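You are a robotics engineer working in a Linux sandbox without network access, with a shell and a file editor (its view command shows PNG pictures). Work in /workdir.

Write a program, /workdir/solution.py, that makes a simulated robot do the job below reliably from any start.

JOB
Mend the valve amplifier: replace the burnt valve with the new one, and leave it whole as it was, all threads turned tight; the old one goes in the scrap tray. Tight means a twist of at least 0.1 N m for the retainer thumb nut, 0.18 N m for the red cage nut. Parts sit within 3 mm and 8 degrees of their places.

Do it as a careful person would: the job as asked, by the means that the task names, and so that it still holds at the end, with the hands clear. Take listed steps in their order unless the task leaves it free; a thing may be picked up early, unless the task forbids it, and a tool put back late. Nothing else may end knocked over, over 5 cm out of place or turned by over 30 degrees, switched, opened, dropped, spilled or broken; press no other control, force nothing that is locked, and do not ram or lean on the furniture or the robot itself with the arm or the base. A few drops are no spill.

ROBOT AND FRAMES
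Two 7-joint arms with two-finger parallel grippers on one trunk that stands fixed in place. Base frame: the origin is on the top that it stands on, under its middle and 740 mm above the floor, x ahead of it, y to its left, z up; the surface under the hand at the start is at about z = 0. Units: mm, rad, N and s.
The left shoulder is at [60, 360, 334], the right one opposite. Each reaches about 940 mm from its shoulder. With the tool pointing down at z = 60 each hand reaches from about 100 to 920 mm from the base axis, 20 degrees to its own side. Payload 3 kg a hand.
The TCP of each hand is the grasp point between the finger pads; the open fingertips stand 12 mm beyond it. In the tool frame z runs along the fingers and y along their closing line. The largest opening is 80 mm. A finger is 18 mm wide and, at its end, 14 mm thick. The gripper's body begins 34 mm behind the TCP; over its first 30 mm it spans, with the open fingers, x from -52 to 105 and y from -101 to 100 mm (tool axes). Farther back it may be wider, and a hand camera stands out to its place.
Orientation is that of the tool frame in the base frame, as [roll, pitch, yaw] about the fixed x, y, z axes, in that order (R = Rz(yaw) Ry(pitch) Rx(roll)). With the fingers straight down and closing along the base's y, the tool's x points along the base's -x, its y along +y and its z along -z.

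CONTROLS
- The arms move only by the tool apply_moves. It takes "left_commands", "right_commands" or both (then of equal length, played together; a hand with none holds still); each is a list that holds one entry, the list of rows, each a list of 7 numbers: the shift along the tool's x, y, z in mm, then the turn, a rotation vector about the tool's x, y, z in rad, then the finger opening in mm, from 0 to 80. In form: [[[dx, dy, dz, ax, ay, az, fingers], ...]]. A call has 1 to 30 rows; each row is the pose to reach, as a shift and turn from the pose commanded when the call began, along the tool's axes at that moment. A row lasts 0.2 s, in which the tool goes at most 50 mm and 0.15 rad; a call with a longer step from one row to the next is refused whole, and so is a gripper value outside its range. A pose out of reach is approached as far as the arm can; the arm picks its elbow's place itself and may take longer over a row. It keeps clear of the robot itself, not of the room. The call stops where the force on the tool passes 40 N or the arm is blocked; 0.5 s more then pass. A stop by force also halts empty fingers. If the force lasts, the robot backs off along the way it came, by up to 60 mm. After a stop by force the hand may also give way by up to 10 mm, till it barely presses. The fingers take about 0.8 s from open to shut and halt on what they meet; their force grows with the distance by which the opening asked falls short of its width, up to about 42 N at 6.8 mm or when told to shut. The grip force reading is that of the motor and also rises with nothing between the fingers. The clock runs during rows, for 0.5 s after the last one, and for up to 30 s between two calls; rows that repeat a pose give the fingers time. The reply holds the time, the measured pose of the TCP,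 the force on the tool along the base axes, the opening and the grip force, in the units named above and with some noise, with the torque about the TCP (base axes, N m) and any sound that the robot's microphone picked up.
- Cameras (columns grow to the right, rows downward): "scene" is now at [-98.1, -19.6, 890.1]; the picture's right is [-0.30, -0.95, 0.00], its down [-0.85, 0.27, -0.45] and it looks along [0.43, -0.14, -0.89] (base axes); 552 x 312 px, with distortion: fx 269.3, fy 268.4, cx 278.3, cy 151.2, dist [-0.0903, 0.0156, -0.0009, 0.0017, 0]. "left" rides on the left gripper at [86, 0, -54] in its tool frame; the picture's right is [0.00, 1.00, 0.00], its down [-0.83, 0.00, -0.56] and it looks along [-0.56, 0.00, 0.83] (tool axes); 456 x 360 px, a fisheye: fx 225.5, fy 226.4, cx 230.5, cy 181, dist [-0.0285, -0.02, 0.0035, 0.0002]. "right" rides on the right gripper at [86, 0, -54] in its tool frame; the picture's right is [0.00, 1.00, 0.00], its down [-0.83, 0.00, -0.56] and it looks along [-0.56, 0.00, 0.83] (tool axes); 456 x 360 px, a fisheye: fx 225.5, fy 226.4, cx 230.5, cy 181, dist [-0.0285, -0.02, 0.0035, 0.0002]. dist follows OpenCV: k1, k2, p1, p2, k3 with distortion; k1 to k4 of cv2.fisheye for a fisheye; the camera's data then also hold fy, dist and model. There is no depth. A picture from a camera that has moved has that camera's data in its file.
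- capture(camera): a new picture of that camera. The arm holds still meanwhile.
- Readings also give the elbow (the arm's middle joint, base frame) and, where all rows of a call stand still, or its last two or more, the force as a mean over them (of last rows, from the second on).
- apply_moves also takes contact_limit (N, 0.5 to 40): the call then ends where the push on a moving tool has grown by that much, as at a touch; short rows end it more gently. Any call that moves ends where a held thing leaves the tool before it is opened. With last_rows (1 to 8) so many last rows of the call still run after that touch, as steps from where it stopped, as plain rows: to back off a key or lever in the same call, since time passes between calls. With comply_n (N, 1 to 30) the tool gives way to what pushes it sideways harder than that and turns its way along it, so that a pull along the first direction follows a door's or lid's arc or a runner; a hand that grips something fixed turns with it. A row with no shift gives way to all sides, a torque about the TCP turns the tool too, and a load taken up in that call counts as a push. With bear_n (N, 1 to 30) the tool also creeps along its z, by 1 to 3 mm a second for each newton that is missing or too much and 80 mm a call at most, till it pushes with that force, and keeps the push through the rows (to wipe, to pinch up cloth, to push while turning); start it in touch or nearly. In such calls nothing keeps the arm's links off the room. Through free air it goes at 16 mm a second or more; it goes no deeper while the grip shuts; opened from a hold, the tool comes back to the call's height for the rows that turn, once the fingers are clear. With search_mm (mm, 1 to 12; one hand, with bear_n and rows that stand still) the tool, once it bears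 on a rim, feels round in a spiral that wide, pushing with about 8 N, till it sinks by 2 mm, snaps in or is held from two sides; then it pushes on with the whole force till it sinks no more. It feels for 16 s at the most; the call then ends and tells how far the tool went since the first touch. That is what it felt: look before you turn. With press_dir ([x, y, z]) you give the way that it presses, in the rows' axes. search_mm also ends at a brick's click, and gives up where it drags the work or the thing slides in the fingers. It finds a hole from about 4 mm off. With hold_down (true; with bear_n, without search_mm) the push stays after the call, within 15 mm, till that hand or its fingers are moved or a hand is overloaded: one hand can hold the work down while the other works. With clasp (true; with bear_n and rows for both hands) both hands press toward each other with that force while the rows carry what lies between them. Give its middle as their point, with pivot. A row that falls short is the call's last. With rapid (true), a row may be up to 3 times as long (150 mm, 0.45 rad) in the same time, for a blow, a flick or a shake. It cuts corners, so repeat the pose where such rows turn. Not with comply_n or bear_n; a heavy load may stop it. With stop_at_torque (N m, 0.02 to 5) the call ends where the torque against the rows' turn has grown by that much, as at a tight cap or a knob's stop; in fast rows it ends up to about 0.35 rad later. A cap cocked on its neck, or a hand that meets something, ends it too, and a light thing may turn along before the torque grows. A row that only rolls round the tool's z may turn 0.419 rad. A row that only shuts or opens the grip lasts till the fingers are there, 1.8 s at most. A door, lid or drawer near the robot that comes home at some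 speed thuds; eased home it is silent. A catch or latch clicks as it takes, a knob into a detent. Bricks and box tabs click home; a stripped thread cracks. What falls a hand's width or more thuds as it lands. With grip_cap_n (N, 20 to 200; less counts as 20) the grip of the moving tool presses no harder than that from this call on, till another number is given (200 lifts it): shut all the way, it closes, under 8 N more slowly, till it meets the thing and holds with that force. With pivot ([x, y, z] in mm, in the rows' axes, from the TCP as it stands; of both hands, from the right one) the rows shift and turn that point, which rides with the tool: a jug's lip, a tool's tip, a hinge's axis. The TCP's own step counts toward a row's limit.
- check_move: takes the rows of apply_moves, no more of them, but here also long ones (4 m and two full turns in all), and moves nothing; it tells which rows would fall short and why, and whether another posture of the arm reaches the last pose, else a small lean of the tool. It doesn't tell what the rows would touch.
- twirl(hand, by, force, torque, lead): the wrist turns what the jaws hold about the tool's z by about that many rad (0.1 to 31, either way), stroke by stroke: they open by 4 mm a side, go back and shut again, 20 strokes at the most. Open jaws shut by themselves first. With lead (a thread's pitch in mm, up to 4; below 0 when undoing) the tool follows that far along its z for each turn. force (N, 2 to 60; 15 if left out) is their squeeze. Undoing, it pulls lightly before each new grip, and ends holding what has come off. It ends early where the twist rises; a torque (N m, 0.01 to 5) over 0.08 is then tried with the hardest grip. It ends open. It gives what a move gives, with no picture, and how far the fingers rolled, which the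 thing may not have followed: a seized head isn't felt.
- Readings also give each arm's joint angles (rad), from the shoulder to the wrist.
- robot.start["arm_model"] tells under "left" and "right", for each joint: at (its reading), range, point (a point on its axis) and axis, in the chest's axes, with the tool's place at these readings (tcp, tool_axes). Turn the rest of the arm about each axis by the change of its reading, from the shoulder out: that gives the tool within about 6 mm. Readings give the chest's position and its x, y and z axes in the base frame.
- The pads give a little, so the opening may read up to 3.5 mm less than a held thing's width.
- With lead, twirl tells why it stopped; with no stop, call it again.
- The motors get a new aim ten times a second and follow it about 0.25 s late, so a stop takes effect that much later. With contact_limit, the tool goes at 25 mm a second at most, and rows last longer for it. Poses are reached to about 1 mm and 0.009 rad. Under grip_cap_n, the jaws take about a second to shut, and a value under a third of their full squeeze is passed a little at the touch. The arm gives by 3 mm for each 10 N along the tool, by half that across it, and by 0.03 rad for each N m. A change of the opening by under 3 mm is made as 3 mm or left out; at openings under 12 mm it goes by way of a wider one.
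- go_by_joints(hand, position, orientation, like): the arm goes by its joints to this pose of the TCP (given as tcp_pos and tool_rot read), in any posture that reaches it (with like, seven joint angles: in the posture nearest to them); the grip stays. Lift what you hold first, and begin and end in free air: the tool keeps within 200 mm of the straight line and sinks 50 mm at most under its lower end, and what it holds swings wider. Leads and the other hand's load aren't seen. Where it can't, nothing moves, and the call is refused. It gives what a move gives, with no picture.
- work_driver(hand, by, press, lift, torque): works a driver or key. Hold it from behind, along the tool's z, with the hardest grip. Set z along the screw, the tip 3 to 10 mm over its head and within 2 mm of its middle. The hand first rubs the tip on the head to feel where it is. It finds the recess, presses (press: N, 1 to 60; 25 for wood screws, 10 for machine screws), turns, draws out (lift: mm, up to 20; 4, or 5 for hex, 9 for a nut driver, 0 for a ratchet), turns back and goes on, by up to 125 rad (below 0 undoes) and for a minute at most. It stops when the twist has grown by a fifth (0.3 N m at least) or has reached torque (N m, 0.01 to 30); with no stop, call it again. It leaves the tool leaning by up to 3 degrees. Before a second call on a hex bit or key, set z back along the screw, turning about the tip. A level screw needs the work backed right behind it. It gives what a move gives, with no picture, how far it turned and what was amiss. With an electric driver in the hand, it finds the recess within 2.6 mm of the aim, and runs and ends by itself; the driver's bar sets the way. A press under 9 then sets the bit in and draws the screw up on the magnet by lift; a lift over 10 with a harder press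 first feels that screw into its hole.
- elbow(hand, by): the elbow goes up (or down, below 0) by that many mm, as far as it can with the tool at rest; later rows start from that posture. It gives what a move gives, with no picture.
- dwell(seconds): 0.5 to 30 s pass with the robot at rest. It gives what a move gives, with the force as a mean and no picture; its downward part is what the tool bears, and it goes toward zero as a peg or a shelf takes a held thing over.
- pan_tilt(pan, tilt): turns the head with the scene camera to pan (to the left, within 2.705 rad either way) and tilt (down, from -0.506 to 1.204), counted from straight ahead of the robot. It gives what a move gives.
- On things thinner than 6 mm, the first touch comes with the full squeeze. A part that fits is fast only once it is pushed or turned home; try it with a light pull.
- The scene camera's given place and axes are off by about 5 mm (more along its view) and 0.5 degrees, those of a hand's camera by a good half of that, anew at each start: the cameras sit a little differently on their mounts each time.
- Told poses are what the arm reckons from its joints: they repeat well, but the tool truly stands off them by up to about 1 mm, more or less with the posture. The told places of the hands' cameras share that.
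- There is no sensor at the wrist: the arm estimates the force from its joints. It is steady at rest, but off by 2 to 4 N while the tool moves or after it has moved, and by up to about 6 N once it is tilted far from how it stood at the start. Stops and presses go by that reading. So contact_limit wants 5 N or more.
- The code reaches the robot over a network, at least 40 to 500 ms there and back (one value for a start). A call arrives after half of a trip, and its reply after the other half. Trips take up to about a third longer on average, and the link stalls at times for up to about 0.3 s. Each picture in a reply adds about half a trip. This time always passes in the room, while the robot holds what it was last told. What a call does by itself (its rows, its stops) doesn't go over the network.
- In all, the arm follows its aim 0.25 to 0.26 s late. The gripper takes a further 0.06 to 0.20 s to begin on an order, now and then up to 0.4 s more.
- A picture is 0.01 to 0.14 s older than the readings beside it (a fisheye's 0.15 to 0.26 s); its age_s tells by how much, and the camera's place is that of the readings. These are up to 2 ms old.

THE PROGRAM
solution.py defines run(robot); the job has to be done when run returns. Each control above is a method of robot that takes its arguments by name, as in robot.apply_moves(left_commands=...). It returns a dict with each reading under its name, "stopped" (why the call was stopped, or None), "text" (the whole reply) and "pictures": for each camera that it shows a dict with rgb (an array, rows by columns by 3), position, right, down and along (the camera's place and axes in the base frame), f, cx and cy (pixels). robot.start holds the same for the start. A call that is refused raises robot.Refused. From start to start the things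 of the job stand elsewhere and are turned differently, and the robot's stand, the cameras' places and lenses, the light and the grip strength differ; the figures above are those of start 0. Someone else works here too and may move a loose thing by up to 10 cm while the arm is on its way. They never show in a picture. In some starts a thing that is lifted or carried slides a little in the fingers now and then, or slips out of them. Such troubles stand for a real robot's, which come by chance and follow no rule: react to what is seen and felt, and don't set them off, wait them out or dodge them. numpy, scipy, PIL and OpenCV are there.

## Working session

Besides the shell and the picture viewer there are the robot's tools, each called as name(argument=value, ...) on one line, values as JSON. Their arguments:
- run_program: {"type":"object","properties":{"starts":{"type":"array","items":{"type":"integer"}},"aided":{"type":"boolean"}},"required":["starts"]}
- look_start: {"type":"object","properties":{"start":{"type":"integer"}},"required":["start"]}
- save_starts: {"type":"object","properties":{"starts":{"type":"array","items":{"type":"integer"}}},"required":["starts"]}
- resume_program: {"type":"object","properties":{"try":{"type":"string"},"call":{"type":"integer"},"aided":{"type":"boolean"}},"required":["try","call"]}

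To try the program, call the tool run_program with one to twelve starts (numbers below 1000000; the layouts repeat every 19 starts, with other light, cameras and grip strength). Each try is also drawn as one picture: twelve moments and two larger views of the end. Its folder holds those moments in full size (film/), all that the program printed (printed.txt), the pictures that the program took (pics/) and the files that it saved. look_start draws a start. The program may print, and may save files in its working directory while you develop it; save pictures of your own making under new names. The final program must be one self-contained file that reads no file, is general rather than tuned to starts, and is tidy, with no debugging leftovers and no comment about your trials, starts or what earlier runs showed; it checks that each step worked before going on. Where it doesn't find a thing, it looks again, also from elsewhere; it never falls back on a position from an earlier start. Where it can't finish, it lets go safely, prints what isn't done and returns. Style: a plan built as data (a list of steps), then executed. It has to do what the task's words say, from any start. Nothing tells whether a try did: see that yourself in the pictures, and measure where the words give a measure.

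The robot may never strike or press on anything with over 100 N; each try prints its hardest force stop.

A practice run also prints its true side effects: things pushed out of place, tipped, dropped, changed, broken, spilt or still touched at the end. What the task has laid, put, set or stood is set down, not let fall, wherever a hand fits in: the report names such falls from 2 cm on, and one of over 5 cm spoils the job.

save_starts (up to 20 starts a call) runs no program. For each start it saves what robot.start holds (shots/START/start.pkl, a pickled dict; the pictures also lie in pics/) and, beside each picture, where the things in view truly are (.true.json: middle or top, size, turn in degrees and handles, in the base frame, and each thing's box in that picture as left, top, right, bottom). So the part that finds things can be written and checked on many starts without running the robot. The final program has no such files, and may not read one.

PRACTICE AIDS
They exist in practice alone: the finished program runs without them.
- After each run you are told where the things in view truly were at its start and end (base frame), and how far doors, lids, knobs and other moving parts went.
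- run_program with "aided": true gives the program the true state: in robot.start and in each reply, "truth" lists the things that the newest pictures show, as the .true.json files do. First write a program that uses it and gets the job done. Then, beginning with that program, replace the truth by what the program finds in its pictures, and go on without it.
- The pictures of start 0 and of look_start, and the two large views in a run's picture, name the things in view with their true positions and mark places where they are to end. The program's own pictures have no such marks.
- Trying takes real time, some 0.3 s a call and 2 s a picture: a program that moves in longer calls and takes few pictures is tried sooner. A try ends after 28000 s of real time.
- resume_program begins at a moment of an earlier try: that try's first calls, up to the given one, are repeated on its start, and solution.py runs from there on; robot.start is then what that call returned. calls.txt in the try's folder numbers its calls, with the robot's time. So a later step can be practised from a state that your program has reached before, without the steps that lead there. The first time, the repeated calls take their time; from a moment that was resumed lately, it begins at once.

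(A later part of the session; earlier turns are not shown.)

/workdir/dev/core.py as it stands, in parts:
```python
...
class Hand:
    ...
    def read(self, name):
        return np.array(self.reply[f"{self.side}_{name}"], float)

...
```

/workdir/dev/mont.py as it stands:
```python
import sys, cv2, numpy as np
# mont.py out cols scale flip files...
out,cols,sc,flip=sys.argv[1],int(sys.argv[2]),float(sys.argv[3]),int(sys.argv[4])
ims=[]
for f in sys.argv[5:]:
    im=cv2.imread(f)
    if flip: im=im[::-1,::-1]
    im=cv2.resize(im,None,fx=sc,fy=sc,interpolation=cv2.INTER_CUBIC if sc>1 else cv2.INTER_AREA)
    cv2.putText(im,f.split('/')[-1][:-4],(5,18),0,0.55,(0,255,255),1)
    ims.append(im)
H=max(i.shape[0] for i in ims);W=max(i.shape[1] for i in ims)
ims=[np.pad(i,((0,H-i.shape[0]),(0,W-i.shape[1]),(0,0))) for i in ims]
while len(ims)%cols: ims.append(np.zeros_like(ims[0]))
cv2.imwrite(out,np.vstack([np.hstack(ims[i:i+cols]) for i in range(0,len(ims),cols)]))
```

```bash
cd /workdir; python3 - <<'E'
import re
L=open('runs/011_start0/printed.txt').read().split('\n')
for l in L:
    if re.match(r'(red|nutA|nutB) [0-4]\.\d\d ',l): continue
    l=re.sub(r", \('red bar magnet'[^)]*\)","",l); l=l.replace('; the commanded pose is now the measured one','')
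    if l.startswith(('red above','Trace','  File','    ')): continue
    print(l[:210])
E
```

```text
OFFSET [0. 0. 0.]
red at t 38.0 l [303.8, -87.5, 175.3] d [-0.0, 0.1, -0.0] yaw -247.4 F [2.4, 2.5, 0.7] Tz 0.17 w 38.5 0.1  
shut t 40.6 l [304.0, -87.4, 175.3] d [0.2, 0.2, -0.0] yaw -247.4 F [2.7, 2.5, 0.6] Tz 0.15 w 25.5 24.7  
red 5.44 t 92.7 l [303.5, -87.7, 180.7] d [-0.3, -0.1, -2.8] yaw 32.6 F [-3.5, 1.1, -7.3] Tz 0.04 w 26.9 27.7  
red 6.22 t 100.9 l [304.3, -87.3, 184.7] d [0.5, 0.3, 0.4] yaw 32.6 F [-0.5, 0.7, -2.1] Tz 0.02 w 27.3 27.3  
   TRUE [('red cage nut', [305, -88, 179], -9, 0)]
   TRUE [('red cage nut', [304, -88, 199], -9, 0)]
red over t 108.9 l [444.0, 312.3, 54.5] d [-0.0, 0.3, -0.0] yaw -90.0 F [0.0, 1.8, -1.8] Tz 0.17 w 27.3 26.9  
red down t 118.1 l [443.8, 312.3, 14.4] d [-0.2, 0.3, 1.4] yaw -90.0 F [-2.6, 1.6, 4.2] Tz 0.13 w 27.3 27.7  
   TRUE [('red cage nut', [444, 312, 9], -131, 0)]
cage t 140.4 l [303.6, -88.0, 146.9] d [-0.2, -0.1, -0.0] yaw -90.0 F [0.3, 2.8, 4.1] Tz 0.18 w 53.9 42.1  
   TRUE [('valve cage', [304, -88, 245], -90, 0), ('red cage nut', [444, 312, 9], -131, 0)]
 t 143.7 l [304.1, -88.0, 285.4] d [0.1, 0.0, 0.4] yaw -90.0 F [1.1, 1.7, -1.6] Tz -0.1 w 53.9 42.0  
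cage over t 149.8 l [573.5, 474.9, 134.1] d [-0.5, 0.9, -0.9] yaw -0.0 F [-1.1, 3.6, -2.9] Tz 0.15 w 53.9 41.9  
cage down t 159.2 l [573.9, 474.0, 95.1] d [-0.1, 0.0, 1.6] yaw 0.0 F [-2.5, 1.0, 10.3] Tz 0.33 w 53.9 41.5  
   TRUE [('valve cage', [574, 473, 55], 0, 0), ('red cage nut', [444, 312, 9], -131, 0)]
nutA at t 189.6 l [304.0, -184.7, 157.6] d [0.0, -0.1, -0.0] yaw -251.8 F [0.5, 2.5, 1.8] Tz 0.24 w 26.2 0.1  
shut t 191.3 l [304.3, -184.5, 157.6] d [0.3, 0.1, -0.0] yaw -251.8 F [1.6, 2.8, 2.0] Tz 0.24 w 15.7 42.1  
nutA 5.44 t 238.8 l [303.9, -183.6, 158.8] d [-0.1, 1.0, -2.3] yaw 28.2 F [0.2, 3.0, -8.2] Tz 0.0 w 15.7 42.1  
nutA 6.22 t 246.0 l [303.9, -184.0, 161.0] d [-0.1, 0.6, -0.1] yaw 28.2 F [0.6, 3.8, 0.0] Tz -0.04 w 16.1 42.0  
   TRUE [('red cage nut', [444, 312, 9], -131, 0), ('nut0', [304, -122, 142], -90, 0), ('nut1', [304, -185, 150], -36, 0)]
   TRUE [('nut0', [304, -122, 142], -90, 0), ('nut1', [304, -185, 170], -37, 0)]
nutA over t 254.2 l [503.2, 312.3, 55.8] d [-0.8, 0.3, 0.3] yaw -90.0 F [0.1, 1.9, -0.7] Tz 0.11 w 16.1 42.1  
nutA down t 265.9 l [504.0, 311.5, 18.2] d [0.0, -0.5, 4.2] yaw -90.0 F [0.0, 0.2, 9.9] Tz 0.15 w 16.1 41.7  
   TRUE [('nut0', [504, 311, 7], -156, 0), ('nut1', [304, -185, 170], -37, 0)]
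nutB at t 279.2 l [304.1, -122.1, 157.6] d [0.1, -0.1, -0.1] yaw -146.0 F [-0.4, 1.5, 0.2] Tz 0.07 w 25.9 0.1  
shut t 281.0 l [303.5, -121.6, 157.5] d [-0.5, 0.4, -0.2] yaw -146.0 F [-1.9, 3.0, 0.5] Tz 0.11 w 16.1 42.4  
nutB 5.29 t 352.2 l [304.4, -121.9, 158.6] d [0.4, 0.1, -2.6] yaw -34.0 F [0.5, 0.5, -4.6] Tz 0.08 w 16.8 41.8  
nutB 5.60 t 356.8 l [304.8, -122.1, 158.4] d [0.8, -0.1, -2.8] yaw -34.0 F [-0.4, 2.0, -7.0] Tz -0.04 w 15.7 41.9  
nutB 5.91 t 361.4 l [304.4, -121.6, 158.3] d [0.4, 0.4, -2.9] yaw -34.0 F [1.1, -1.8, -7.2] Tz 0.11 w 17.1 42.0  
nutB 6.22 t 365.9 l [304.2, -121.7, 160.9] d [0.2, 0.3, -0.3] yaw -34.0 F [-1.1, 1.9, 0.3] Tz 0.03 w 15.7 41.5  
   TRUE [('red cage nut', [444, 312, 9], -131, 0), ('nut0', [303, -122, 150], -12, 0), ('nut1', [304, -185, 170], -37, 0)]
   TRUE [('nut0', [303, -122, 170], -12, 0), ('nut1', [304, -185, 170], -37, 0)]
nutB over t 373.8 l [563.5, 312.2, 55.3] d [-0.5, 0.2, -0.2] yaw -90.0 F [2.3, 2.9, 1.0] Tz 0.16 w 15.7 42.7  
nutB down t 383.0 l [564.2, 312.2, 17.7] d [0.2, 0.2, 3.7] yaw -90.0 F [-1.9, 3.1, 11.8] Tz 0.18 w 15.7 42.0  
   TRUE [('nut0', [564, 312, 7], -68, 0), ('nut1', [504, 311, 7], -156, 0)]
ret t 401.3 l [303.9, -153.1, 147.6] d [-0.1, -0.1, 0.1] yaw -90.0 F [0.5, 2.6, 2.2] Tz 0.12 w 35.3 27.8  
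   TRUE [('valve retainer', [305, -152, 177], -90, 0), ('nut0', [564, 312, 7], -68, 0), ('nut1', [504, 311, 7], -156, 0)]
ret over t 410.6 l [634.4, 312.2, 53.2] d [0.4, 0.2, -0.3] yaw -90.0 F [0.7, 1.1, -0.4] Tz 0.14 w 35.3 28.0  
ret down t 419.9 l [634.1, 312.2, 13.6] d [0.1, 0.2, 1.6] yaw -90.0 F [0.2, 2.4, 4.6] Tz 0.15 w 35.3 28.1  
   TRUE [('valve retainer', [637, 312, 5], -90, 0)]
old at t 441.8 l [303.7, -153.1, 122.3] d [-0.1, -0.0, 0.1] yaw -45.0 F [0.3, 2.0, 1.2] Tz 0.17 w 43.4 0.1  
old t 443.0 l [304.1, -152.8, 122.3] d [0.3, 0.3, 0.1] yaw -45.0 F [0.5, 2.4, 1.7] Tz 0.14 w 28.0 42.0  
pull t 444.5 l [304.0, -152.8, 122.3] d [0.2, 0.3, -2.9] yaw -45.0 F [1.4, 1.2, -4.0] Tz 0.14 w 28.0 42.3  
pull t 445.5 l [304.6, -153.1, 128.2] d [0.8, -0.0, -0.0] yaw -45.0 F [1.3, 1.5, 1.6] Tz -0.04 w 28.0 41.4  {'heard': 'pop'}
pull t 446.5 l [304.5, -152.7, 130.8] d [0.7, 0.4, -0.4] yaw -45.0 F [0.4, 2.4, 0.2] Tz -0.05 w 28.0 42.2  
pull t 447.6 l [304.8, -152.6, 134.4] d [1.0, 0.5, 0.2] yaw -45.0 F [0.4, 2.3, -1.1] Tz -0.09 w 28.0 41.4  
pull t 448.6 l [304.7, -152.9, 137.1] d [0.9, 0.2, -0.1] yaw -45.0 F [0.9, 1.7, -0.3] Tz -0.14 w 28.0 42.3  
pull t 449.7 l [304.4, -153.0, 139.9] d [0.6, 0.1, -0.3] yaw -45.0 F [0.6, 0.9, -0.1] Tz -0.1 w 28.0 42.0  
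pull t 450.7 l [304.5, -152.8, 142.6] d [0.7, 0.3, -0.6] yaw -45.0 F [0.4, 1.4, 0.5] Tz -0.05 w 28.0 42.1  
   TRUE [('burnt valve', [305, -153, 133], -90, 0)]
YAW OFF 0.0
   TRUE [('burnt valve', [304, -153, 116], -90, 0)]
push t 467.7 l [304.0, -152.8, 139.5] d [0.0, 0.2, -0.5] yaw -45.0 F [0.6, 2.4, 0.1] Tz 0.18 w 28.0 42.2  
push t 468.8 l [304.2, -152.8, 136.3] d [0.2, 0.2, -0.7] yaw -45.0 F [-0.4, 3.2, -0.2] Tz 0.25 w 28.0 41.7  
push t 469.8 l [304.1, -152.7, 133.7] d [0.1, 0.3, -0.3] yaw -45.0 F [0.0, 2.3, -0.1] Tz 0.15 w 28.0 42.0  
push t 470.8 l [303.6, -153.1, 130.8] d [-0.4, -0.1, -0.2] yaw -45.0 F [0.5, 2.3, 0.1] Tz 0.22 w 28.0 42.0  
push t 471.8 l [303.8, -152.8, 127.7] d [-0.2, 0.2, -0.3] yaw -45.0 F [0.2, 2.8, -0.7] Tz 0.27 w 28.0 42.2  
push t 472.9 l [303.8, -152.7, 124.5] d [-0.2, 0.3, -0.5] yaw -45.0 F [-1.2, 0.9, -0.4] Tz 0.25 w 28.0 41.9  
push t 474.0 l [303.9, -153.0, 123.4] d [-0.1, 0.0, 1.4] yaw -45.0 F [-1.9, 1.8, 3.9] Tz 0.14 w 28.0 42.7  
push t 475.0 l [304.3, -153.3, 123.4] d [0.3, -0.3, 4.4] yaw -45.0 F [-2.6, 3.0, 9.8] Tz 0.14 w 28.0 42.0  
push t 476.0 l [304.4, -153.5, 123.3] d [0.4, -0.5, 7.3] yaw -45.0 F [-2.4, 4.6, 16.6] Tz 0.14 w 28.0 41.9  
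   TRUE [('burnt valve', [304, -154, 97], -90, 0)]
   TRUE [('burnt valve', [304, -153, 97], -90, 0)]
ret got t 497.7 l [633.9, 312.2, 13.9] d [-0.2, 0.0, 0.1] yaw -90.0 F [0.3, 2.3, -0.2] Tz 0.09 w 35.3 27.7  
   TRUE [('valve retainer', [303, -153, 159], -90, 0)]
ret on t 518.5 l [304.2, -153.5, 148.0] d [0.2, -0.5, 2.0] yaw -90.0 F [0.1, 3.5, 6.5] Tz 0.21 w 35.3 27.7  
   TRUE [('valve retainer', [304, -153, 139], -90, 0)]
nutA got t 534.4 l [504.0, 311.6, 18.3] d [0.0, 0.1, -0.1] yaw -90.0 F [0.4, 2.9, 0.9] Tz 0.17 w 16.1 42.1  
   TRUE [('red cage nut', [444, 312, 9], -131, 0), ('nut0', [564, 312, 7], -68, 0), ('nut1', [304, -184, 161], -38, 0)]
above t 551.9 l [304.2, -183.5, 171.9] d [0.0, 0.1, 0.0] yaw 28.2 F [0.6, 3.2, -0.1] Tz 0.1 w 16.1 41.9  
half t 554.0 l [304.0, -184.1, 162.3] d [0.0, -0.1, -0.4] yaw 28.2 F [0.9, 3.6, -1.5] Tz 0.19 w 16.1 41.5  
on t 555.4 l [304.0, -183.7, 158.6] d [0.0, 0.3, 2.1] yaw 28.2 F [-1.5, 5.4, 4.6] Tz 0.21 w 16.1 42.1  
   TRUE [('red cage nut', [444, 312, 9], -131, 0), ('nut0', [564, 312, 7], -68, 0), ('nut1', [304, -184, 147], -38, 0)]
first t 560.1 l [303.8, -183.7, 157.5] d [-0.2, 0.3, 1.0] yaw -251.8 F [0.9, 5.5, 3.9] Tz 0.24 w 15.7 42.5  
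pulltest t 561.1 l [303.8, -183.7, 157.5] d [-0.2, 0.3, -3.2] yaw -251.8 F [2.3, 3.4, -4.8] Tz 0.25 w 15.7 41.6  
nutA run 4.67 t 597.9 l [303.9, -183.7, 157.1] d [-0.1, 0.3, -0.6] yaw -251.8 F [0.8, 4.5, 0.4] Tz 0.13 w 15.7 41.7  
   TRUE [('red cage nut', [444, 312, 9], -131, 0), ('nut0', [564, 312, 7], -68, 0), ('nut1', [304, -184, 144], 86, 0)]
grip t 615.2 l [304.0, -183.8, 157.6] d [-0.4, 0.3, -0.2] yaw 28.2 F [-0.4, 2.0, -0.4] Tz 0.14 w 16.4 23.2  
nutA tight 5.44 t 621.1 l [303.9, -183.4, 156.6] d [-0.5, 0.7, -1.2] yaw -251.8 F [-3.5, 2.9, -0.5] Tz 0.11 w 16.1 21.4  
grip t 629.7 l [303.9, -183.8, 157.5] d [-0.1, 0.2, -0.2] yaw 28.2 F [0.7, 2.0, 1.4] Tz 0.16 w 16.4 23.4  
nutA tight 6.18 t 635.9 l [303.8, -183.9, 157.3] d [0.0, 0.0, 0.0] yaw -236.0 F [-1.2, 0.8, -0.3] Tz 0.29 w 16.1 22.1 stopped in row 25 (left hand): the torque grew by the amount asked 
   TRUE [('red cage nut', [444, 312, 9], -131, 0), ('nut0', [564, 312, 7], -68, 0), ('nut1', [304, -184, 142], -74, 0)]
more t 637.7 l [303.7, -183.8, 157.3] d [-0.1, 0.1, 0.0] yaw -241.7 F [-1.8, 2.6, 0.2] Tz 0.17 w 16.4 23.4  
more t 638.9 l [303.6, -183.9, 157.3] d [-0.2, 0.0, 0.0] yaw -247.4 F [-0.1, 3.0, -0.3] Tz 0.22 w 16.8 24.2  
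   TRUE [('red cage nut', [444, 312, 9], -131, 0), ('nut0', [564, 312, 7], -68, 0), ('nut1', [304, -184, 142], -75, 0)]
open t 640.8 l [303.6, -183.9, 157.2] d [-0.2, 0.0, -0.1] yaw -247.4 F [0.0, 3.2, -0.7] Tz 0.12 w 26.6 0.1  
nutB got t 660.5 l [564.4, 312.1, 17.6] d [0.2, -0.1, -0.3] yaw -90.0 F [-0.6, 3.7, -1.1] Tz 0.19 w 15.7 41.8  
   TRUE [('red cage nut', [444, 312, 9], -131, 0), ('nut0', [304, -122, 161], -12, 0), ('nut1', [304, -184, 142], -75, 0)]
above t 677.8 l [304.7, -122.1, 172.1] d [0.1, -0.0, 0.1] yaw -34.0 F [0.3, 2.3, -0.7] Tz 0.17 w 15.7 41.9  
half t 680.0 l [303.6, -122.1, 162.5] d [-0.4, -0.1, -0.2] yaw -34.0 F [1.2, 1.3, -0.3] Tz 0.18 w 15.7 42.3  
on t 681.4 l [304.2, -121.9, 158.2] d [0.2, 0.1, 1.7] yaw -34.0 F [-0.1, 3.7, 5.7] Tz 0.21 w 15.7 42.0  
   TRUE [('red cage nut', [444, 312, 9], -131, 0), ('nut0', [304, -122, 147], -12, 0), ('nut1', [304, -184, 142], -75, 0)]
first t 684.8 l [303.1, -122.0, 158.0] d [-0.9, 0.0, 1.5] yaw -146.0 F [-3.3, 4.9, 7.7] Tz 0.11 w 15.7 41.9  
pulltest t 685.8 l [303.1, -122.0, 158.0] d [-0.9, 0.0, -2.7] yaw -146.0 F [-1.9, 0.1, -6.4] Tz 0.11 w 15.7 42.2  
nutB run 4.98 t 748.9 l [303.2, -121.9, 157.2] d [-0.8, 0.1, -0.5] yaw -146.0 F [-1.2, 3.9, -0.2] Tz 0.09 w 16.4 42.0  
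   TRUE [('red cage nut', [444, 312, 9], -131, 0), ('nut0', [304, -122, 143], -11, 0), ('nut1', [304, -184, 142], -75, 0)]
grip t 763.8 l [304.5, -122.4, 157.5] d [0.3, 0.1, -0.0] yaw -34.0 F [2.0, 1.9, -0.1] Tz 0.13 w 15.7 22.3  
nutB tight 5.29 t 767.0 l [302.5, -122.2, 157.1] d [-1.7, 0.3, -0.4] yaw -146.0 F [-2.7, -0.7, 1.1] Tz 0.04 w 15.7 22.3  
grip t 778.7 l [304.1, -122.0, 157.8] d [0.1, 0.0, 0.1] yaw -34.0 F [-0.6, 2.6, 0.3] Tz 0.12 w 16.8 22.9  
nutB tight 5.60 t 781.5 l [302.8, -121.9, 157.5] d [-1.2, 0.1, -0.2] yaw -146.0 F [-3.4, 3.0, 1.2] Tz 0.12 w 16.8 23.8  
grip t 796.3 l [304.4, -122.1, 157.7] d [0.0, -0.1, 0.0] yaw -34.0 F [0.5, 1.6, -0.1] Tz 0.12 w 15.7 24.5  
nutB tight 5.91 t 799.1 l [302.9, -122.2, 157.7] d [-1.5, -0.2, 0.0] yaw -146.0 F [-3.7, 5.0, 1.0] Tz 0.0 w 15.7 24.1  
grip t 813.8 l [304.0, -121.9, 157.5] d [0.3, 0.4, -0.0] yaw -34.0 F [-0.5, 3.4, 1.9] Tz 0.12 w 16.8 23.3  
nutB tight 6.13 t 816.7 l [303.1, -122.3, 157.4] d [0.0, 0.0, 0.0] yaw -112.8 F [0.3, 1.6, 0.7] Tz -0.01 w 15.7 22.8 stopped in row 8 (left hand): the torque grew by the amount asked 
   TRUE [('red cage nut', [444, 312, 9], -131, 0), ('nut0', [304, -122, 142], -44, 0), ('nut1', [304, -184, 142], -75, 0)]
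more t 818.4 l [303.2, -122.0, 157.4] d [0.1, 0.3, 0.0] yaw -118.5 F [0.5, 2.1, 2.5] Tz 0.26 w 16.1 23.7  
more t 819.7 l [303.1, -122.1, 157.4] d [0.0, 0.2, 0.0] yaw -124.3 F [2.5, 2.7, 0.6] Tz 0.18 w 16.4 25.2  
more t 820.9 l [303.2, -121.9, 157.4] d [0.1, 0.4, 0.0] yaw -130.0 F [-0.4, 3.1, 0.8] Tz 0.13 w 16.8 26.3  
   TRUE [('red cage nut', [444, 312, 9], -131, 0), ('nut0', [304, -122, 142], -46, 0), ('nut1', [304, -184, 142], -75, 0)]
open t 822.6 l [303.3, -121.8, 157.2] d [0.2, 0.5, -0.2] yaw -130.0 F [0.8, 1.7, -0.5] Tz 0.01 w 26.6 0.0  
cage got t 841.1 l [574.0, 474.1, 94.4] d [0.0, 0.1, -1.1] yaw -0.0 F [2.1, 2.7, 2.1] Tz 0.21 w 53.9 42.2  
   TRUE [('valve cage', [574, 548, 27], 0, 90)]
   TRUE [('valve cage', [574, 548, 27], 0, 90)]
cage on t 863.5 l [303.8, -88.2, 185.1] d [0.0, 0.0, 0.0] yaw -90.0 F [0.1, 3.1, 3.7] Tz 0.16 w 0.0 30.8 stopped in row 7 (left hand): the force on the tool passed its limit at 48 N (the readings are from after
search t 880.6 l [302.9, -83.5, 185.0] d [0.0, 0.0, 0.0] yaw -92.1 F [0.5, 1.9, 3.0] Tz 0.01 w 0.0 31.4 stopped in row 3 (left hand): the force on the tool passed its limit at 40 N (the readings are from after 
   TRUE [('valve cage', [574, 548, 27], 0, 90)]
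red got t 901.1 l [443.3, 312.8, 13.6] d [-0.2, 0.1, -0.3] yaw -90.0 F [1.0, 2.1, 2.3] Tz 0.16 w 27.3 28.0  
   TRUE [('red cage nut', [305, -88, 189], -8, 0)]
above t 915.8 l [303.8, -88.1, 194.6] d [-0.2, -0.1, -0.2] yaw 32.6 F [1.6, 0.2, 1.1] Tz 0.11 w 27.3 27.1  
half t 917.8 l [303.9, -88.3, 186.7] d [-0.1, -0.3, 0.9] yaw 32.6 F [-1.4, 1.9, 2.8] Tz 0.22 w 27.3 27.8  
on t 919.2 l [303.2, -88.0, 181.0] d [-0.8, 0.0, 1.4] yaw 32.6 F [-2.3, 1.7, 4.8] Tz 0.12 w 27.3 27.6  
   TRUE [('red cage nut', [304, -88, 176], -8, 0)]
first t 924.0 l [303.7, -88.2, 180.5] d [-0.3, -0.2, 0.9] yaw -247.4 F [0.5, 3.5, 3.6] Tz 0.14 w 26.9 27.7  
pulltest t 925.0 l [303.7, -88.2, 180.5] d [-0.3, -0.2, -3.3] yaw -247.4 F [2.2, -1.4, -7.3] Tz 0.14 w 26.9 27.8  
red run 4.67 t 962.7 l [303.5, -87.6, 176.3] d [-0.5, 0.4, -0.6] yaw -247.4 F [-1.0, 3.6, 2.1] Tz -0.01 w 27.3 27.8  
   TRUE [('red cage nut', [304, -88, 171], 112, 0)]
grip t 976.6 l [303.6, -87.5, 175.4] d [-0.4, 0.5, -0.1] yaw 32.6 F [-3.0, 7.5, 1.6] Tz 0.13 w 26.9 23.8  
red tight 5.44 t 983.2 l [303.4, -87.6, 175.0] d [-0.6, 0.4, -0.5] yaw -247.4 F [-3.9, 2.9, 0.8] Tz 0.07 w 26.9 24.1  
grip t 991.9 l [303.7, -87.6, 175.2] d [-0.3, 0.4, -0.3] yaw 32.6 F [-1.5, 6.4, 2.6] Tz 0.03 w 25.5 23.0  
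red tight 5.76 t 996.6 l [303.7, -87.7, 175.0] d [0.0, 0.0, 0.0] yaw -79.8 F [-1.6, 0.8, 1.3] Tz 0.07 w 25.5 22.7 stopped in row 12 (left hand): the torque grew by the amount asked 
   TRUE [('red cage nut', [304, -88, 170], 78, 0)]
more t 998.3 l [303.6, -87.7, 175.0] d [-0.1, 0.0, 0.0] yaw -85.5 F [1.3, 1.2, -0.1] Tz 0.02 w 25.5 22.9  
more t 999.6 l [303.6, -87.7, 175.0] d [-0.1, 0.0, 0.0] yaw -91.2 F [0.7, 1.4, 0.1] Tz 0.01 w 25.5 23.2  
more t 1000.8 l [303.6, -87.7, 174.9] d [-0.1, 0.0, -0.1] yaw -97.0 F [1.6, 2.8, 2.4] Tz 0.03 w 25.5 23.3  
   TRUE [('red cage nut', [304, -88, 170], 61, 0)]
open t 1002.7 l [303.7, -87.7, 174.9] d [0.0, 0.0, -0.1] yaw -97.0 F [1.5, 3.2, 3.0] Tz 0.06 w 37.4 0.1  
KeyError: 'yaw'
```

```bash
cd /workdir; head -5 runs/011_start0/calls.txt | cut -c1-300; ls runs/011_start0 | head -20 | tr '\n' ' '; ls -a runs/011_start0/.link | head -3; for s in 0 1 2 3 4 5; do echo == $s; grep -n -i "left the\|leaves\|slip\|slid\|heard\|stopped in" runs/011_start$s/printed.txt | grep -v "torque grew" | sed 's/; the commanded pose is now the measured one//' | cut -c1-330; done
```

```text
1 1.3 s apply_moves
2 4.5 s apply_moves
3 4.9 s capture
4 6.3 s apply_moves
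5 7.8 s apply_moves
cage_above.pkl cage_above.png cage_at.pkl cage_at.png cage_done.pkl cage_done.png cage_lifted.pkl cage_lifted.png cage_look.pkl cage_look.png cage_near.pkl cage_near.png cage_over.pkl cage_over.png cage_parked.pkl cage_parked.png cage_ref.pkl cage_ref.png cage_up.pkl cage_up.png == 0
73:pull t 445.5 l [304.6, -153.1, 128.2] d [0.8, -0.0, -0.0] yaw -45.0 F [1.3, 1.5, 1.6] Tz -0.04 w 28.0 41.4  {'heard': 'pop'}
143:cage on t 863.5 l [303.8, -88.2, 185.1] d [0.0, 0.0, 0.0] yaw -90.0 F [0.1, 3.1, 3.7] Tz 0.16 w 0.0 30.8 stopped in row 7 (left hand): the force on the tool passed its limit at 48 N (the readings are from after the stop); the commanded pose is n 
144:search t 880.6 l [302.9, -83.5, 185.0] d [0.0, 0.0, 0.0] yaw -92.1 F [0.5, 1.9, 3.0] Tz 0.01 w 0.0 31.4 stopped in row 3 (left hand): the force on the tool passed its limit at 40 N (the readings are from after the stop); the commanded pose is n {'the left tool went since the first touch': [-0.7, 4.5, 0.0]}
== 1
72:pull t 415.5 l [254.2, 47.0, 125.2] d [0.2, 0.0, 0.2] yaw -45.0 F [0.9, 0.9, 0.9] Tz 0.04 w 28.1 43.6  {'heard': 'pop'}
90:push t 443.4 l [254.5, 46.6, 121.9] d [0.3, -0.8, 5.9] yaw -41.0 F [-8.7, 10.2, 29.6] Tz 0.19 w 28.1 44.0  {'heard': 'snap'}
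124:search t 637.2 l [253.5, 78.2, 156.5] d [0.0, 0.0, 0.0] yaw -34.7 F [-0.9, -0.3, 1.6] Tz 0.18 w 16.7 43.5 stopped in row 3 (left hand): it sank and bears again, or is held from two sides {'the left tool went since the first touch': [-0.7, 0.3, -4.0]}
== 2
72:pull t 406.7 l [304.5, -53.2, 125.5] d [0.3, -0.0, 0.4] yaw -45.0 F [1.5, 2.0, -1.0] Tz -0.01 w 28.0 40.2  {'heard': 'pop'}
102:search t 510.7 l [304.4, -83.1, 159.7] d [0.0, 0.0, 0.0] yaw 32.7 F [-9.6, 18.2, 14.3] Tz 0.1 w 4.5 8.8 stopped in row 3 (left hand): the force on the tool passed its limit at 40 N (the readings are from after the stop); the commanded pose is n {'the left tool went since the first touch': [0.3, 0.3, -0.3]}
104:first t 513.3 l [304.5, -85.8, 159.9] d [0.0, 0.0, 0.0] yaw -14.9 F [0.6, 1.5, 2.4] Tz 0.11 w 0.0 0.6 stopped in row 4 (left hand): the force on the tool passed its limit at 40 N (the readings are from after the stop); the commanded pose is n 
== 3
73:pull t 455.7 l [304.5, -153.0, 128.0] d [0.3, -0.2, 0.0] yaw -45.0 F [-1.8, -0.1, -1.2] Tz -0.04 w 27.9 40.5  {'heard': 'pop'}
136:cage on t 797.8 l [303.4, -89.8, 186.0] d [0.0, 0.0, 0.0] yaw -90.0 F [-2.2, 2.4, 2.2] Tz -0.26 w 0.0 31.7 stopped in row 7 (left hand): the force on the tool passed its limit at 44 N (the readings are from after the stop); the commanded pose is n 
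137:search t 803.0 l [306.1, -87.6, 186.0] d [0.0, 0.0, 0.0] yaw -90.0 F [0.7, 1.5, 1.2] Tz -0.17 w 0.0 31.6 stopped in row 3 (left hand): the force on the tool passed its limit at 40 N (the readings are from after the stop); the commanded pose is n {'the left tool went since the first touch': [2.7, 2.4, 0.0]}
== 4
73:pull t 396.9 l [303.8, -102.9, 127.3] d [-0.4, -0.1, -1.0] yaw -45.0 F [0.1, 1.2, -1.0] Tz -0.07 w 27.9 46.7  {'heard': 'pop'}
88:search t 423.3 l [304.0, -103.2, 122.2] d [0.0, 0.0, 0.0] yaw -50.9 F [-0.2, -0.1, 2.4] Tz 0.02 w 27.9 46.9 stopped in row 3 (left hand): it sank and bears again, or is held from two sides {'the left tool went since the first touch': [-0.9, 4.3, -13.1], 'heard': 'snap'}
94:search t 464.9 l [304.3, -103.2, 144.1] d [0.0, 0.0, 0.0] yaw -89.8 F [0.4, -0.7, -0.7] Tz -0.13 w 35.6 27.9 stopped in row 3 (left hand): it sank and bears again, or is held from two sides {'the left tool went since the first touch': [0.5, 2.7, -14.0]}
101:search t 499.0 l [304.2, -133.6, 158.6] d [0.0, 0.0, 0.0] yaw 30.2 F [1.0, -0.3, 0.1] Tz -0.01 w 16.0 47.0 stopped in row 3 (left hand): it sank and bears again, or is held from two sides {'the left tool went since the first touch': [0.5, 3.2, -7.1]}
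120:search t 596.2 l [303.8, -72.0, 157.3] d [0.0, 0.0, 0.0] yaw -33.8 F [-1.4, 0.1, 0.7] Tz 0.04 w 16.9 47.0 stopped in row 3 (left hand): it sank and bears again, or is held from two sides {'the left tool went since the first touch': [-0.7, 3.5, -6.8]}
144:search t 741.7 l [303.1, -38.6, 181.5] d [0.0, 0.0, 0.0] yaw 35.6 F [-0.3, -0.3, 1.3] Tz -0.31 w 26.5 26.0 stopped in row 3 (left hand): it sank and bears again, or is held from two sides {'the left tool went since the first touch': [-0.9, 1.8, -6.0]}
== 5
73:pull t 443.8 l [253.7, -52.7, 127.7] d [-0.3, 0.3, -0.3] yaw -45.0 F [-0.5, -0.3, -0.6] Tz 0.05 w 28.2 35.2  {'heard': 'pop'}
88:search t 475.1 l [253.6, -53.0, 121.7] d [0.0, 0.0, 0.0] yaw -55.0 F [-1.1, 1.4, 2.2] Tz 0.1 w 28.2 36.1 stopped in row 3 (left hand): it sank and bears again, or is held from two sides {'the left tool went since the first touch': [-2.8, 3.3, -12.8], 'heard': 'snap'}
93:ret on t 520.3 l [256.7, -55.8, 158.5] d [0.0, 0.0, 0.0] yaw -90.2 F [-0.5, -0.1, 1.6] Tz 0.01 w 35.4 27.7 stopped in row 8 (left hand): the force on the tool passed its limit at 40 N (the readings are from after the stop); the commanded pose is n 
94:search t 531.3 l [253.0, -53.0, 144.4] d [0.0, 0.0, 0.0] yaw -89.7 F [-0.6, -0.6, 2.0] Tz 0.01 w 35.5 27.8 stopped in row 3 (left hand): it sank and bears again, or is held from two sides {'the left tool went since the first touch': [-3.6, 2.9, -14.0]}
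101:search t 578.2 l [253.6, -84.0, 156.7] d [0.0, 0.0, 0.0] yaw 27.6 F [-3.2, 0.7, 3.0] Tz 0.01 w 16.0 36.0 stopped in row 3 (left hand): it sank and bears again, or is held from two sides {'the left tool went since the first touch': [-3.3, 2.5, -6.9]}
124:search t 718.1 l [254.5, -22.4, 156.5] d [0.0, 0.0, 0.0] yaw -34.1 F [-1.5, -0.8, 2.4] Tz 0.03 w 16.2 36.2 stopped in row 3 (left hand): it sank and bears again, or is held from two sides {'the left tool went since the first touch': [-2.7, 2.0, -6.3]}
149:cage on t 913.0 l [256.2, 9.0, 159.9] d [0.0, 0.0, 0.0] yaw -90.1 F [-0.4, -1.9, -0.1] Tz -0.01 w 53.9 36.0 stopped in row 8 (left hand): the force on the tool passed its limit at 42 N (the readings are from after the stop); the commanded pose is n 
150:search t 920.1 l [254.5, 12.1, 146.3] d [0.0, 0.0, 0.0] yaw -90.3 F [-0.5, -2.3, -0.4] Tz 0.02 w 53.9 36.0 stopped in row 3 (left hand): it sank and bears again, or is held from two sides {'the left tool went since the first touch': [-1.9, 3.6, -13.4]}
157:search t 963.8 l [253.8, 11.9, 180.8] d [0.0, 0.0, 0.0] yaw 33.0 F [0.3, -1.7, 1.6] Tz 0.11 w 27.4 28.6 stopped in row 3 (left hand): it sank and bears again, or is held from two sides {'the left tool went since the first touch': [-2.4, 2.7, -6.1]}ls: cannot access 'runs/011_start0/.link': No such file or directory
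```

```bash
cd /workdir; cat > dev/log.py <<'E'
import re,sys
f=sys.argv[1]; pat=sys.argv[2]
for l in open(f'/workdir/runs/{f}/printed.txt').read().split('\n'):
    if not re.search(pat,l): continue
    l=re.sub(r", \('red bar magnet'[^)]*\)","",l); l=l.replace('; the commanded pose is now the measured one','')
    print(l[:int(sys.argv[3]) if len(sys.argv)>3 else 170])
E
for s in 1 2 3 4 5; do echo == $s; python3 dev/log.py 011_start$s '^(OFFSET|YAW|red down|nutA down|nutB down|ret down|cage down|\w+ got|ret on|cage on|on t)' 135; python3 dev/log.py 011_start$s '^push' 120 | tail -3;  done
```

```text
== 1
OFFSET [0.22679806 0.44560368 0.        ]
red down t 114.0 l [394.2, 512.1, 13.8] d [0.2, 0.1, 0.8] yaw -90.0 F [-1.5, -0.5, -0.4] Tz 0.12 w 25.5 24.3  
cage down t 145.1 l [524.7, 673.9, 95.6] d [0.7, -0.1, 2.1] yaw -0.0 F [-0.2, -1.0, 2.0] Tz 0.21 w 54.0 44.7  
nutA down t 242.0 l [454.2, 511.9, 16.7] d [0.2, -0.1, 2.7] yaw -90.0 F [-1.7, -1.0, 10.7] Tz 0.02 w 16.0 43.8  
nutB down t 361.8 l [514.3, 512.2, 16.7] d [0.3, 0.2, 2.7] yaw -90.0 F [-1.4, -1.7, 6.2] Tz 0.11 w 16.7 43.6  
ret down t 400.0 l [584.4, 512.2, 13.7] d [0.4, 0.2, 1.7] yaw -90.0 F [-1.1, -0.3, 4.5] Tz 0.05 w 35.3 26.5  
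YAW OFF 4.0
ret got t 463.5 l [584.1, 511.8, 13.8] d [0.0, -0.1, -0.0] yaw -90.0 F [1.1, -0.1, 1.1] Tz -0.16 w 35.3 28.3  
ret on t 480.0 l [254.6, 46.8, 147.3] d [0.4, -0.6, 1.3] yaw -90.0 F [-0.4, 1.1, 5.4] Tz 0.07 w 35.3 28.2  
nutA got t 491.9 l [454.1, 512.0, 16.7] d [-0.1, 0.1, -0.2] yaw -90.0 F [-1.8, 0.3, 1.6] Tz 0.19 w 16.0 44.3  
on t 504.1 l [253.5, 15.9, 157.1] d [-0.7, -0.5, 0.6] yaw 33.4 F [-4.5, -1.3, 2.9] Tz 0.24 w 16.0 43.6  
nutB got t 618.7 l [514.3, 512.4, 16.7] d [0.0, 0.2, -0.2] yaw -90.0 F [0.4, 1.3, 0.3] Tz 0.22 w 16.7 43.8  
on t 632.9 l [255.6, 77.4, 162.3] d [1.4, -1.0, 5.8] yaw -34.0 F [-0.8, 0.2, 17.2] Tz 0.24 w 17.1 44.3  
cage got t 736.4 l [524.9, 674.0, 95.7] d [0.0, -0.1, -0.1] yaw -0.0 F [-0.2, -0.2, 0.1] Tz 0.1 w 54.0 44.0  
cage on t 757.3 l [254.0, 112.7, 147.3] d [-0.2, 0.3, 2.3] yaw -90.0 F [-2.8, 1.4, 7.7] Tz 0.08 w 54.0 43.2  
red got t 771.7 l [394.1, 512.3, 14.0] d [-0.1, 0.2, 0.0] yaw -90.0 F [-2.1, 0.9, 1.0] Tz 0.06 w 25.5 28.4  
on t 790.5 l [253.0, 111.7, 181.8] d [-1.2, -0.7, 2.3] yaw 42.0 F [-9.5, -1.3, 8.5] Tz 0.22 w 25.5 28.3  
push t 441.6 l [254.3, 47.2, 123.2] d [0.1, -0.2, 1.2] yaw -41.0 F [1.1, -0.3, 2.4] Tz 0.16 w 28.1 44.1  
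push t 442.5 l [255.0, 46.3, 123.1] d [0.8, -1.1, 4.1] yaw -41.0 F [-1.7, 1.3, 18.9] Tz 0.13 w 28.1 44.6  
push t 443.4 l [254.5, 46.6, 121.9] d [0.3, -0.8, 5.9] yaw -41.0 F [-8.7, 10.2, 29.6] Tz 0.19 w 28.1 44.0  {'heard': 'sn
== 2
OFFSET [-0.58850112  0.8084964   0.        ]
red down t 102.7 l [444.1, 412.2, 14.6] d [0.1, 0.2, 1.6] yaw -90.0 F [-1.7, 0.5, 4.7] Tz 0.01 w 27.2 27.6  
cage down t 134.8 l [574.7, 573.9, 95.4] d [0.7, -0.1, 1.9] yaw 0.0 F [-0.5, 0.0, 1.4] Tz -0.09 w 54.0 39.8  
nutA down t 233.0 l [503.7, 412.1, 17.3] d [-0.3, 0.1, 3.3] yaw -90.0 F [-1.3, 2.0, 8.4] Tz 0.13 w 16.0 40.4  
nutB down t 348.7 l [564.3, 411.8, 16.1] d [0.3, -0.2, 2.1] yaw -90.0 F [-1.3, 2.9, 6.4] Tz -0.03 w 16.0 40.6  
ret down t 385.1 l [634.7, 411.6, 13.2] d [0.7, -0.4, 1.2] yaw -90.0 F [1.6, 2.7, 1.3] Tz 0.14 w 35.5 26.8  
YAW OFF 8.0
ret got t 453.9 l [634.9, 411.3, 13.6] d [0.0, -0.1, 0.0] yaw -90.0 F [0.3, 3.0, 1.0] Tz 0.11 w 35.5 27.2  
ret on t 472.2 l [303.6, -52.7, 147.5] d [0.2, -0.5, 1.5] yaw -90.0 F [-0.4, 2.7, 5.8] Tz 0.08 w 35.5 26.8  
nutA got t 489.9 l [503.6, 411.9, 17.2] d [-0.0, -0.0, -0.1] yaw -90.0 F [0.2, 2.1, -0.8] Tz 0.07 w 0.0 31.1  
on t 507.9 l [304.1, -83.4, 160.0] d [0.7, -0.2, 3.5] yaw 32.8 F [-1.9, 5.5, 11.0] Tz 0.16 w 0.0 31.3  
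nutB got t 625.7 l [564.5, 411.8, 16.0] d [0.0, 0.1, -0.1] yaw -90.0 F [-0.4, 2.0, 0.2] Tz 0.17 w 16.0 39.9  
on t 641.4 l [303.2, -21.4, 156.7] d [-0.2, -0.2, 0.2] yaw -34.0 F [-0.3, 2.5, 2.0] Tz -0.06 w 16.0 40.3  
cage got t 782.7 l [575.4, 574.2, 95.3] d [0.2, -0.1, -0.1] yaw -0.0 F [0.1, 1.9, 0.5] Tz -0.04 w 54.0 39.5  
cage on t 802.7 l [303.6, 12.2, 147.3] d [0.2, -0.6, 2.3] yaw -90.0 F [-2.3, 0.8, 1.9] Tz 0.01 w 54.0 39.7  
red got t 820.0 l [443.6, 412.2, 14.7] d [-0.1, 0.0, -0.0] yaw -90.0 F [1.4, 2.1, -1.0] Tz 0.05 w 27.2 27.1  
on t 838.0 l [303.0, 12.6, 182.2] d [-0.4, -0.2, 2.3] yaw 39.0 F [-1.4, 3.8, 3.1] Tz -0.08 w 27.2 27.7  
push t 433.2 l [303.9, -52.8, 123.3] d [0.3, -0.6, 1.0] yaw -37.0 F [0.4, 0.1, 2.8] Tz -0.05 w 28.0 40.3  
push t 434.0 l [303.8, -52.9, 123.2] d [0.2, -0.7, 3.9] yaw -37.0 F [0.6, 2.1, 13.2] Tz -0.04 w 28.0 39.4  
push t 434.9 l [304.3, -53.3, 123.0] d [0.7, -1.1, 6.7] yaw -37.0 F [-0.2, 2.7, 21.5] Tz -0.06 w 28.0 39.7  
== 3
OFFSET [-1.48121965 -0.23661854  0.        ]
red down t 121.4 l [444.0, 312.1, 14.6] d [0.0, 0.1, 1.6] yaw -90.0 F [-1.2, 0.0, 6.6] Tz -0.01 w 27.2 26.7  
cage down t 160.9 l [574.1, 474.0, 94.7] d [0.1, 0.0, 1.2] yaw 0.0 F [0.9, -0.4, 0.7] Tz -0.01 w 54.1 40.4  
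nutA down t 268.3 l [503.8, 311.7, 17.8] d [-0.2, -0.3, 3.8] yaw -90.0 F [-2.2, 0.2, 8.2] Tz 0.1 w 16.0 40.9  
nutB down t 392.6 l [564.1, 311.8, 16.2] d [0.1, -0.2, 2.2] yaw -90.0 F [-1.1, 0.7, 5.2] Tz -0.15 w 17.0 41.4  
ret down t 429.8 l [635.2, 312.5, 13.6] d [1.2, 0.5, 1.6] yaw -90.0 F [0.1, 0.2, 2.1] Tz 0.01 w 35.4 23.8  
YAW OFF 12.000000000000002
ret got t 504.1 l [635.2, 312.7, 13.5] d [0.0, 0.0, -0.1] yaw -90.0 F [-0.5, 0.1, -0.1] Tz 0.01 w 35.4 24.5  
ret on t 524.9 l [302.9, -153.4, 147.4] d [0.4, -0.2, 1.4] yaw -90.0 F [-1.5, 1.3, 4.1] Tz -0.22 w 35.4 24.6  
nutA got t 540.7 l [503.7, 311.7, 18.1] d [-0.1, 0.0, 0.1] yaw -90.0 F [0.6, 1.5, -0.2] Tz -0.15 w 16.0 40.8  
on t 561.5 l [302.9, -184.1, 159.0] d [0.4, 0.1, 2.5] yaw 28.2 F [-0.8, 3.4, 6.7] Tz 0.0 w 16.0 41.1  
nutB got t 651.4 l [563.6, 311.9, 16.5] d [-0.5, 0.1, 0.1] yaw -90.0 F [-0.1, -0.3, 0.1] Tz -0.1 w 17.0 40.9  
on t 667.1 l [302.8, -121.8, 157.2] d [0.3, 0.4, 0.7] yaw -34.0 F [2.6, 2.2, 1.2] Tz 0.0 w 17.0 41.3  
cage got t 775.4 l [574.2, 474.5, 94.7] d [0.1, -0.1, 0.0] yaw 0.0 F [0.3, -0.4, -1.0] Tz 0.02 w 54.1 41.3  
cage on t 797.8 l [303.4, -89.8, 186.0] d [0.0, 0.0, 0.0] yaw -90.0 F [-2.2, 2.4, 2.2] Tz -0.26 w 0.0 31.7 stopped in row 7 (left hand)
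red got t 818.5 l [444.2, 311.9, 14.8] d [0.2, -0.2, 0.0] yaw -90.0 F [0.3, -0.1, 0.0] Tz -0.17 w 27.2 26.4  
on t 839.3 l [302.6, -88.2, 182.3] d [0.1, 0.0, 2.4] yaw 32.6 F [-1.6, 2.6, 6.8] Tz -0.05 w 27.2 26.2  
push t 479.7 l [303.2, -153.7, 123.1] d [0.7, -0.5, 1.1] yaw -33.0 F [0.4, 1.5, 2.7] Tz -0.07 w 27.9 40.9  
push t 480.7 l [303.4, -154.0, 123.0] d [0.9, -0.8, 4.0] yaw -33.0 F [-0.8, 3.4, 10.5] Tz -0.09 w 27.9 40.7  
push t 481.7 l [303.3, -154.0, 122.9] d [0.8, -0.8, 6.9] yaw -33.0 F [0.0, 3.6, 17.5] Tz -0.08 w 27.9 40.6  
== 4
OFFSET [-0.61466574 -1.90320415  0.        ]
red down t 100.7 l [444.6, 362.6, 14.3] d [0.6, 0.6, 1.3] yaw -90.0 F [0.8, -0.5, 3.3] Tz 0.09 w 26.7 26.6  
cage down t 133.5 l [573.7, 524.4, 94.4] d [-0.3, 0.4, 0.9] yaw 0.0 F [1.2, -0.9, -1.5] Tz 0.11 w 53.9 47.1  
nutA down t 231.2 l [504.1, 362.4, 17.6] d [0.1, 0.4, 3.6] yaw -90.0 F [-4.3, 0.9, 12.9] Tz 0.07 w 16.0 46.5  
nutB down t 342.5 l [563.8, 361.8, 16.7] d [-0.2, -0.2, 2.7] yaw -90.0 F [-2.3, 0.4, 8.5] Tz -0.13 w 16.9 47.1  
ret down t 375.2 l [634.3, 362.3, 13.2] d [0.3, 0.3, 1.2] yaw -90.0 F [-0.5, -0.9, 2.1] Tz 0.04 w 35.6 25.3  
YAW OFF -6.000000000000001
ret got t 441.1 l [634.5, 362.7, 13.4] d [0.0, 0.1, -0.1] yaw -90.0 F [-1.1, -0.1, 0.3] Tz -0.15 w 35.6 27.8  
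ret on t 458.7 l [304.0, -106.2, 158.2] d [0.6, -1.3, 12.2] yaw -90.0 F [-1.4, 3.5, 29.4] Tz -0.09 w 35.6 27.1  
nutA got t 476.1 l [504.0, 362.2, 17.8] d [-0.1, -0.2, 0.0] yaw -90.0 F [-0.1, -0.7, 1.6] Tz -0.08 w 16.0 47.5  
on t 493.9 l [303.6, -136.9, 165.6] d [0.2, -1.0, 9.1] yaw 30.3 F [-4.1, 3.6, 19.7] Tz 0.07 w 16.0 47.4  
nutB got t 574.0 l [563.8, 361.7, 17.0] d [0.0, -0.1, 0.1] yaw -90.0 F [-0.3, 0.4, 0.0] Tz -0.14 w 16.9 46.7  
on t 591.4 l [304.6, -75.1, 164.3] d [1.2, -1.2, 7.8] yaw -34.0 F [1.9, 3.1, 17.0] Tz 0.12 w 16.9 47.1  
cage got t 688.8 l [574.0, 524.5, 94.4] d [0.1, -0.1, -0.1] yaw -0.0 F [0.2, 1.2, 2.1] Tz 0.06 w 53.9 47.1  
cage on t 708.3 l [303.7, -39.2, 146.7] d [0.3, 0.7, 1.7] yaw -90.0 F [0.6, 6.9, 5.2] Tz -0.1 w 53.9 46.8  
red got t 723.4 l [444.6, 362.7, 14.2] d [0.0, 0.1, -0.3] yaw -90.0 F [0.6, 1.2, 1.0] Tz -0.08 w 26.7 27.2  
on t 739.0 l [304.0, -40.1, 187.7] d [0.6, -0.2, 8.0] yaw 35.5 F [-5.7, 4.2, 21.9] Tz -0.24 w 26.7 26.9  
push t 415.3 l [303.5, -105.8, 135.3] d [0.1, -0.9, 4.3] yaw -51.0 F [-0.8, 3.0, 11.3] Tz -0.07 w 27.9 47.0  
push t 416.1 l [304.1, -106.0, 135.2] d [0.7, -1.1, 7.2] yaw -51.0 F [-2.0, 2.4, 18.2] Tz -0.11 w 27.9 46.9  
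push t 416.9 l [304.7, -107.1, 135.2] d [1.3, -2.2, 10.2] yaw -51.0 F [-1.0, 2.3, 24.8] Tz -0.13 w 27.9 46.7  
== 5
OFFSET [ 1.77167444 -1.76385081  0.        ]
red down t 117.0 l [394.1, 411.8, 14.0] d [0.1, -0.2, 1.0] yaw -90.0 F [-0.3, -0.4, 3.2] Tz 0.22 w 27.4 27.9  
cage down t 162.4 l [524.3, 574.1, 95.1] d [0.3, 0.1, 1.6] yaw 0.0 F [-1.1, -1.1, 3.7] Tz 0.14 w 53.9 35.8  
nutA down t 256.3 l [453.9, 411.7, 16.3] d [-0.1, -0.3, 2.3] yaw -90.0 F [-2.1, -0.1, 6.9] Tz 0.0 w 16.0 35.9  
nutB down t 379.8 l [514.2, 411.8, 16.4] d [0.2, -0.2, 2.4] yaw -90.0 F [-2.6, -0.6, 6.9] Tz 0.0 w 16.0 36.2  
ret down t 421.4 l [584.2, 412.0, 13.5] d [0.2, 0.0, 1.5] yaw -90.0 F [-0.2, -0.6, 3.1] Tz 0.05 w 35.5 27.6  
YAW OFF -10.0
ret got t 498.5 l [584.4, 412.0, 13.7] d [0.2, 0.0, 0.0] yaw -90.0 F [-0.6, -0.2, -0.7] Tz 0.15 w 35.4 27.8  
ret on t 520.3 l [256.7, -55.8, 158.5] d [0.0, 0.0, 0.0] yaw -90.2 F [-0.5, -0.1, 1.6] Tz 0.01 w 35.4 27.7 stopped in row 8 (left hand)
nutA got t 550.8 l [454.0, 411.9, 16.6] d [0.1, 0.2, 0.1] yaw -90.0 F [-1.5, 0.1, 1.1] Tz 0.06 w 16.0 36.1  
on t 573.0 l [256.8, -86.2, 163.8] d [1.0, -0.4, 7.3] yaw 27.6 F [-5.2, 6.1, 21.1] Tz -0.04 w 16.2 35.7  
nutB got t 691.0 l [514.4, 411.6, 16.4] d [0.2, -0.2, -0.2] yaw -90.0 F [0.2, 0.1, 0.7] Tz 0.12 w 16.0 35.5  
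on t 713.0 l [257.0, -24.0, 162.8] d [1.2, -0.2, 6.3] yaw -34.0 F [-0.4, 3.1, 18.6] Tz 0.11 w 16.2 36.0  
cage got t 888.5 l [524.4, 574.0, 95.3] d [0.1, -0.1, 0.0] yaw 0.0 F [-1.5, 0.1, 0.6] Tz -0.01 w 53.9 36.0  
cage on t 913.0 l [256.2, 9.0, 159.9] d [0.0, 0.0, 0.0] yaw -90.1 F [-0.4, -1.9, -0.1] Tz -0.01 w 53.9 36.0 stopped in row 8 (left hand
red got t 936.4 l [394.2, 411.7, 13.9] d [0.1, -0.1, -0.3] yaw -90.0 F [-0.4, -1.1, 0.7] Tz 0.14 w 27.4 28.5  
on t 958.5 l [256.1, 9.8, 187.1] d [0.3, -0.4, 7.3] yaw 33.1 F [-4.4, 4.9, 19.8] Tz 0.09 w 27.4 27.9  
push t 466.0 l [256.2, -55.2, 134.8] d [0.4, -0.4, 3.8] yaw -55.0 F [-2.1, 0.7, 11.8] Tz 0.16 w 28.2 36.6  
push t 467.2 l [256.4, -55.5, 134.8] d [0.6, -0.7, 6.8] yaw -55.0 F [-3.1, 2.6, 19.0] Tz 0.11 w 28.2 36.4  
push t 468.3 l [256.2, -55.9, 134.8] d [0.4, -1.1, 9.8] yaw -55.0 F [-2.4, 4.3, 24.6] Tz 0.12 w 28.2 36.3  
```

```bash
cd /workdir; python3 dev/mont.py dev/m1.png 4 0.75 0 runs/011_start0/{cage_look,cage_ref,cage_up,cage_parked,cage_lifted,cage_above}.png runs/011_start3/{cage_lifted,cage_above}.png runs/011_start2/{nutA_parked,nutA_look,nutA_lifted,nutA_above}.png
```

```text
(no output)
```

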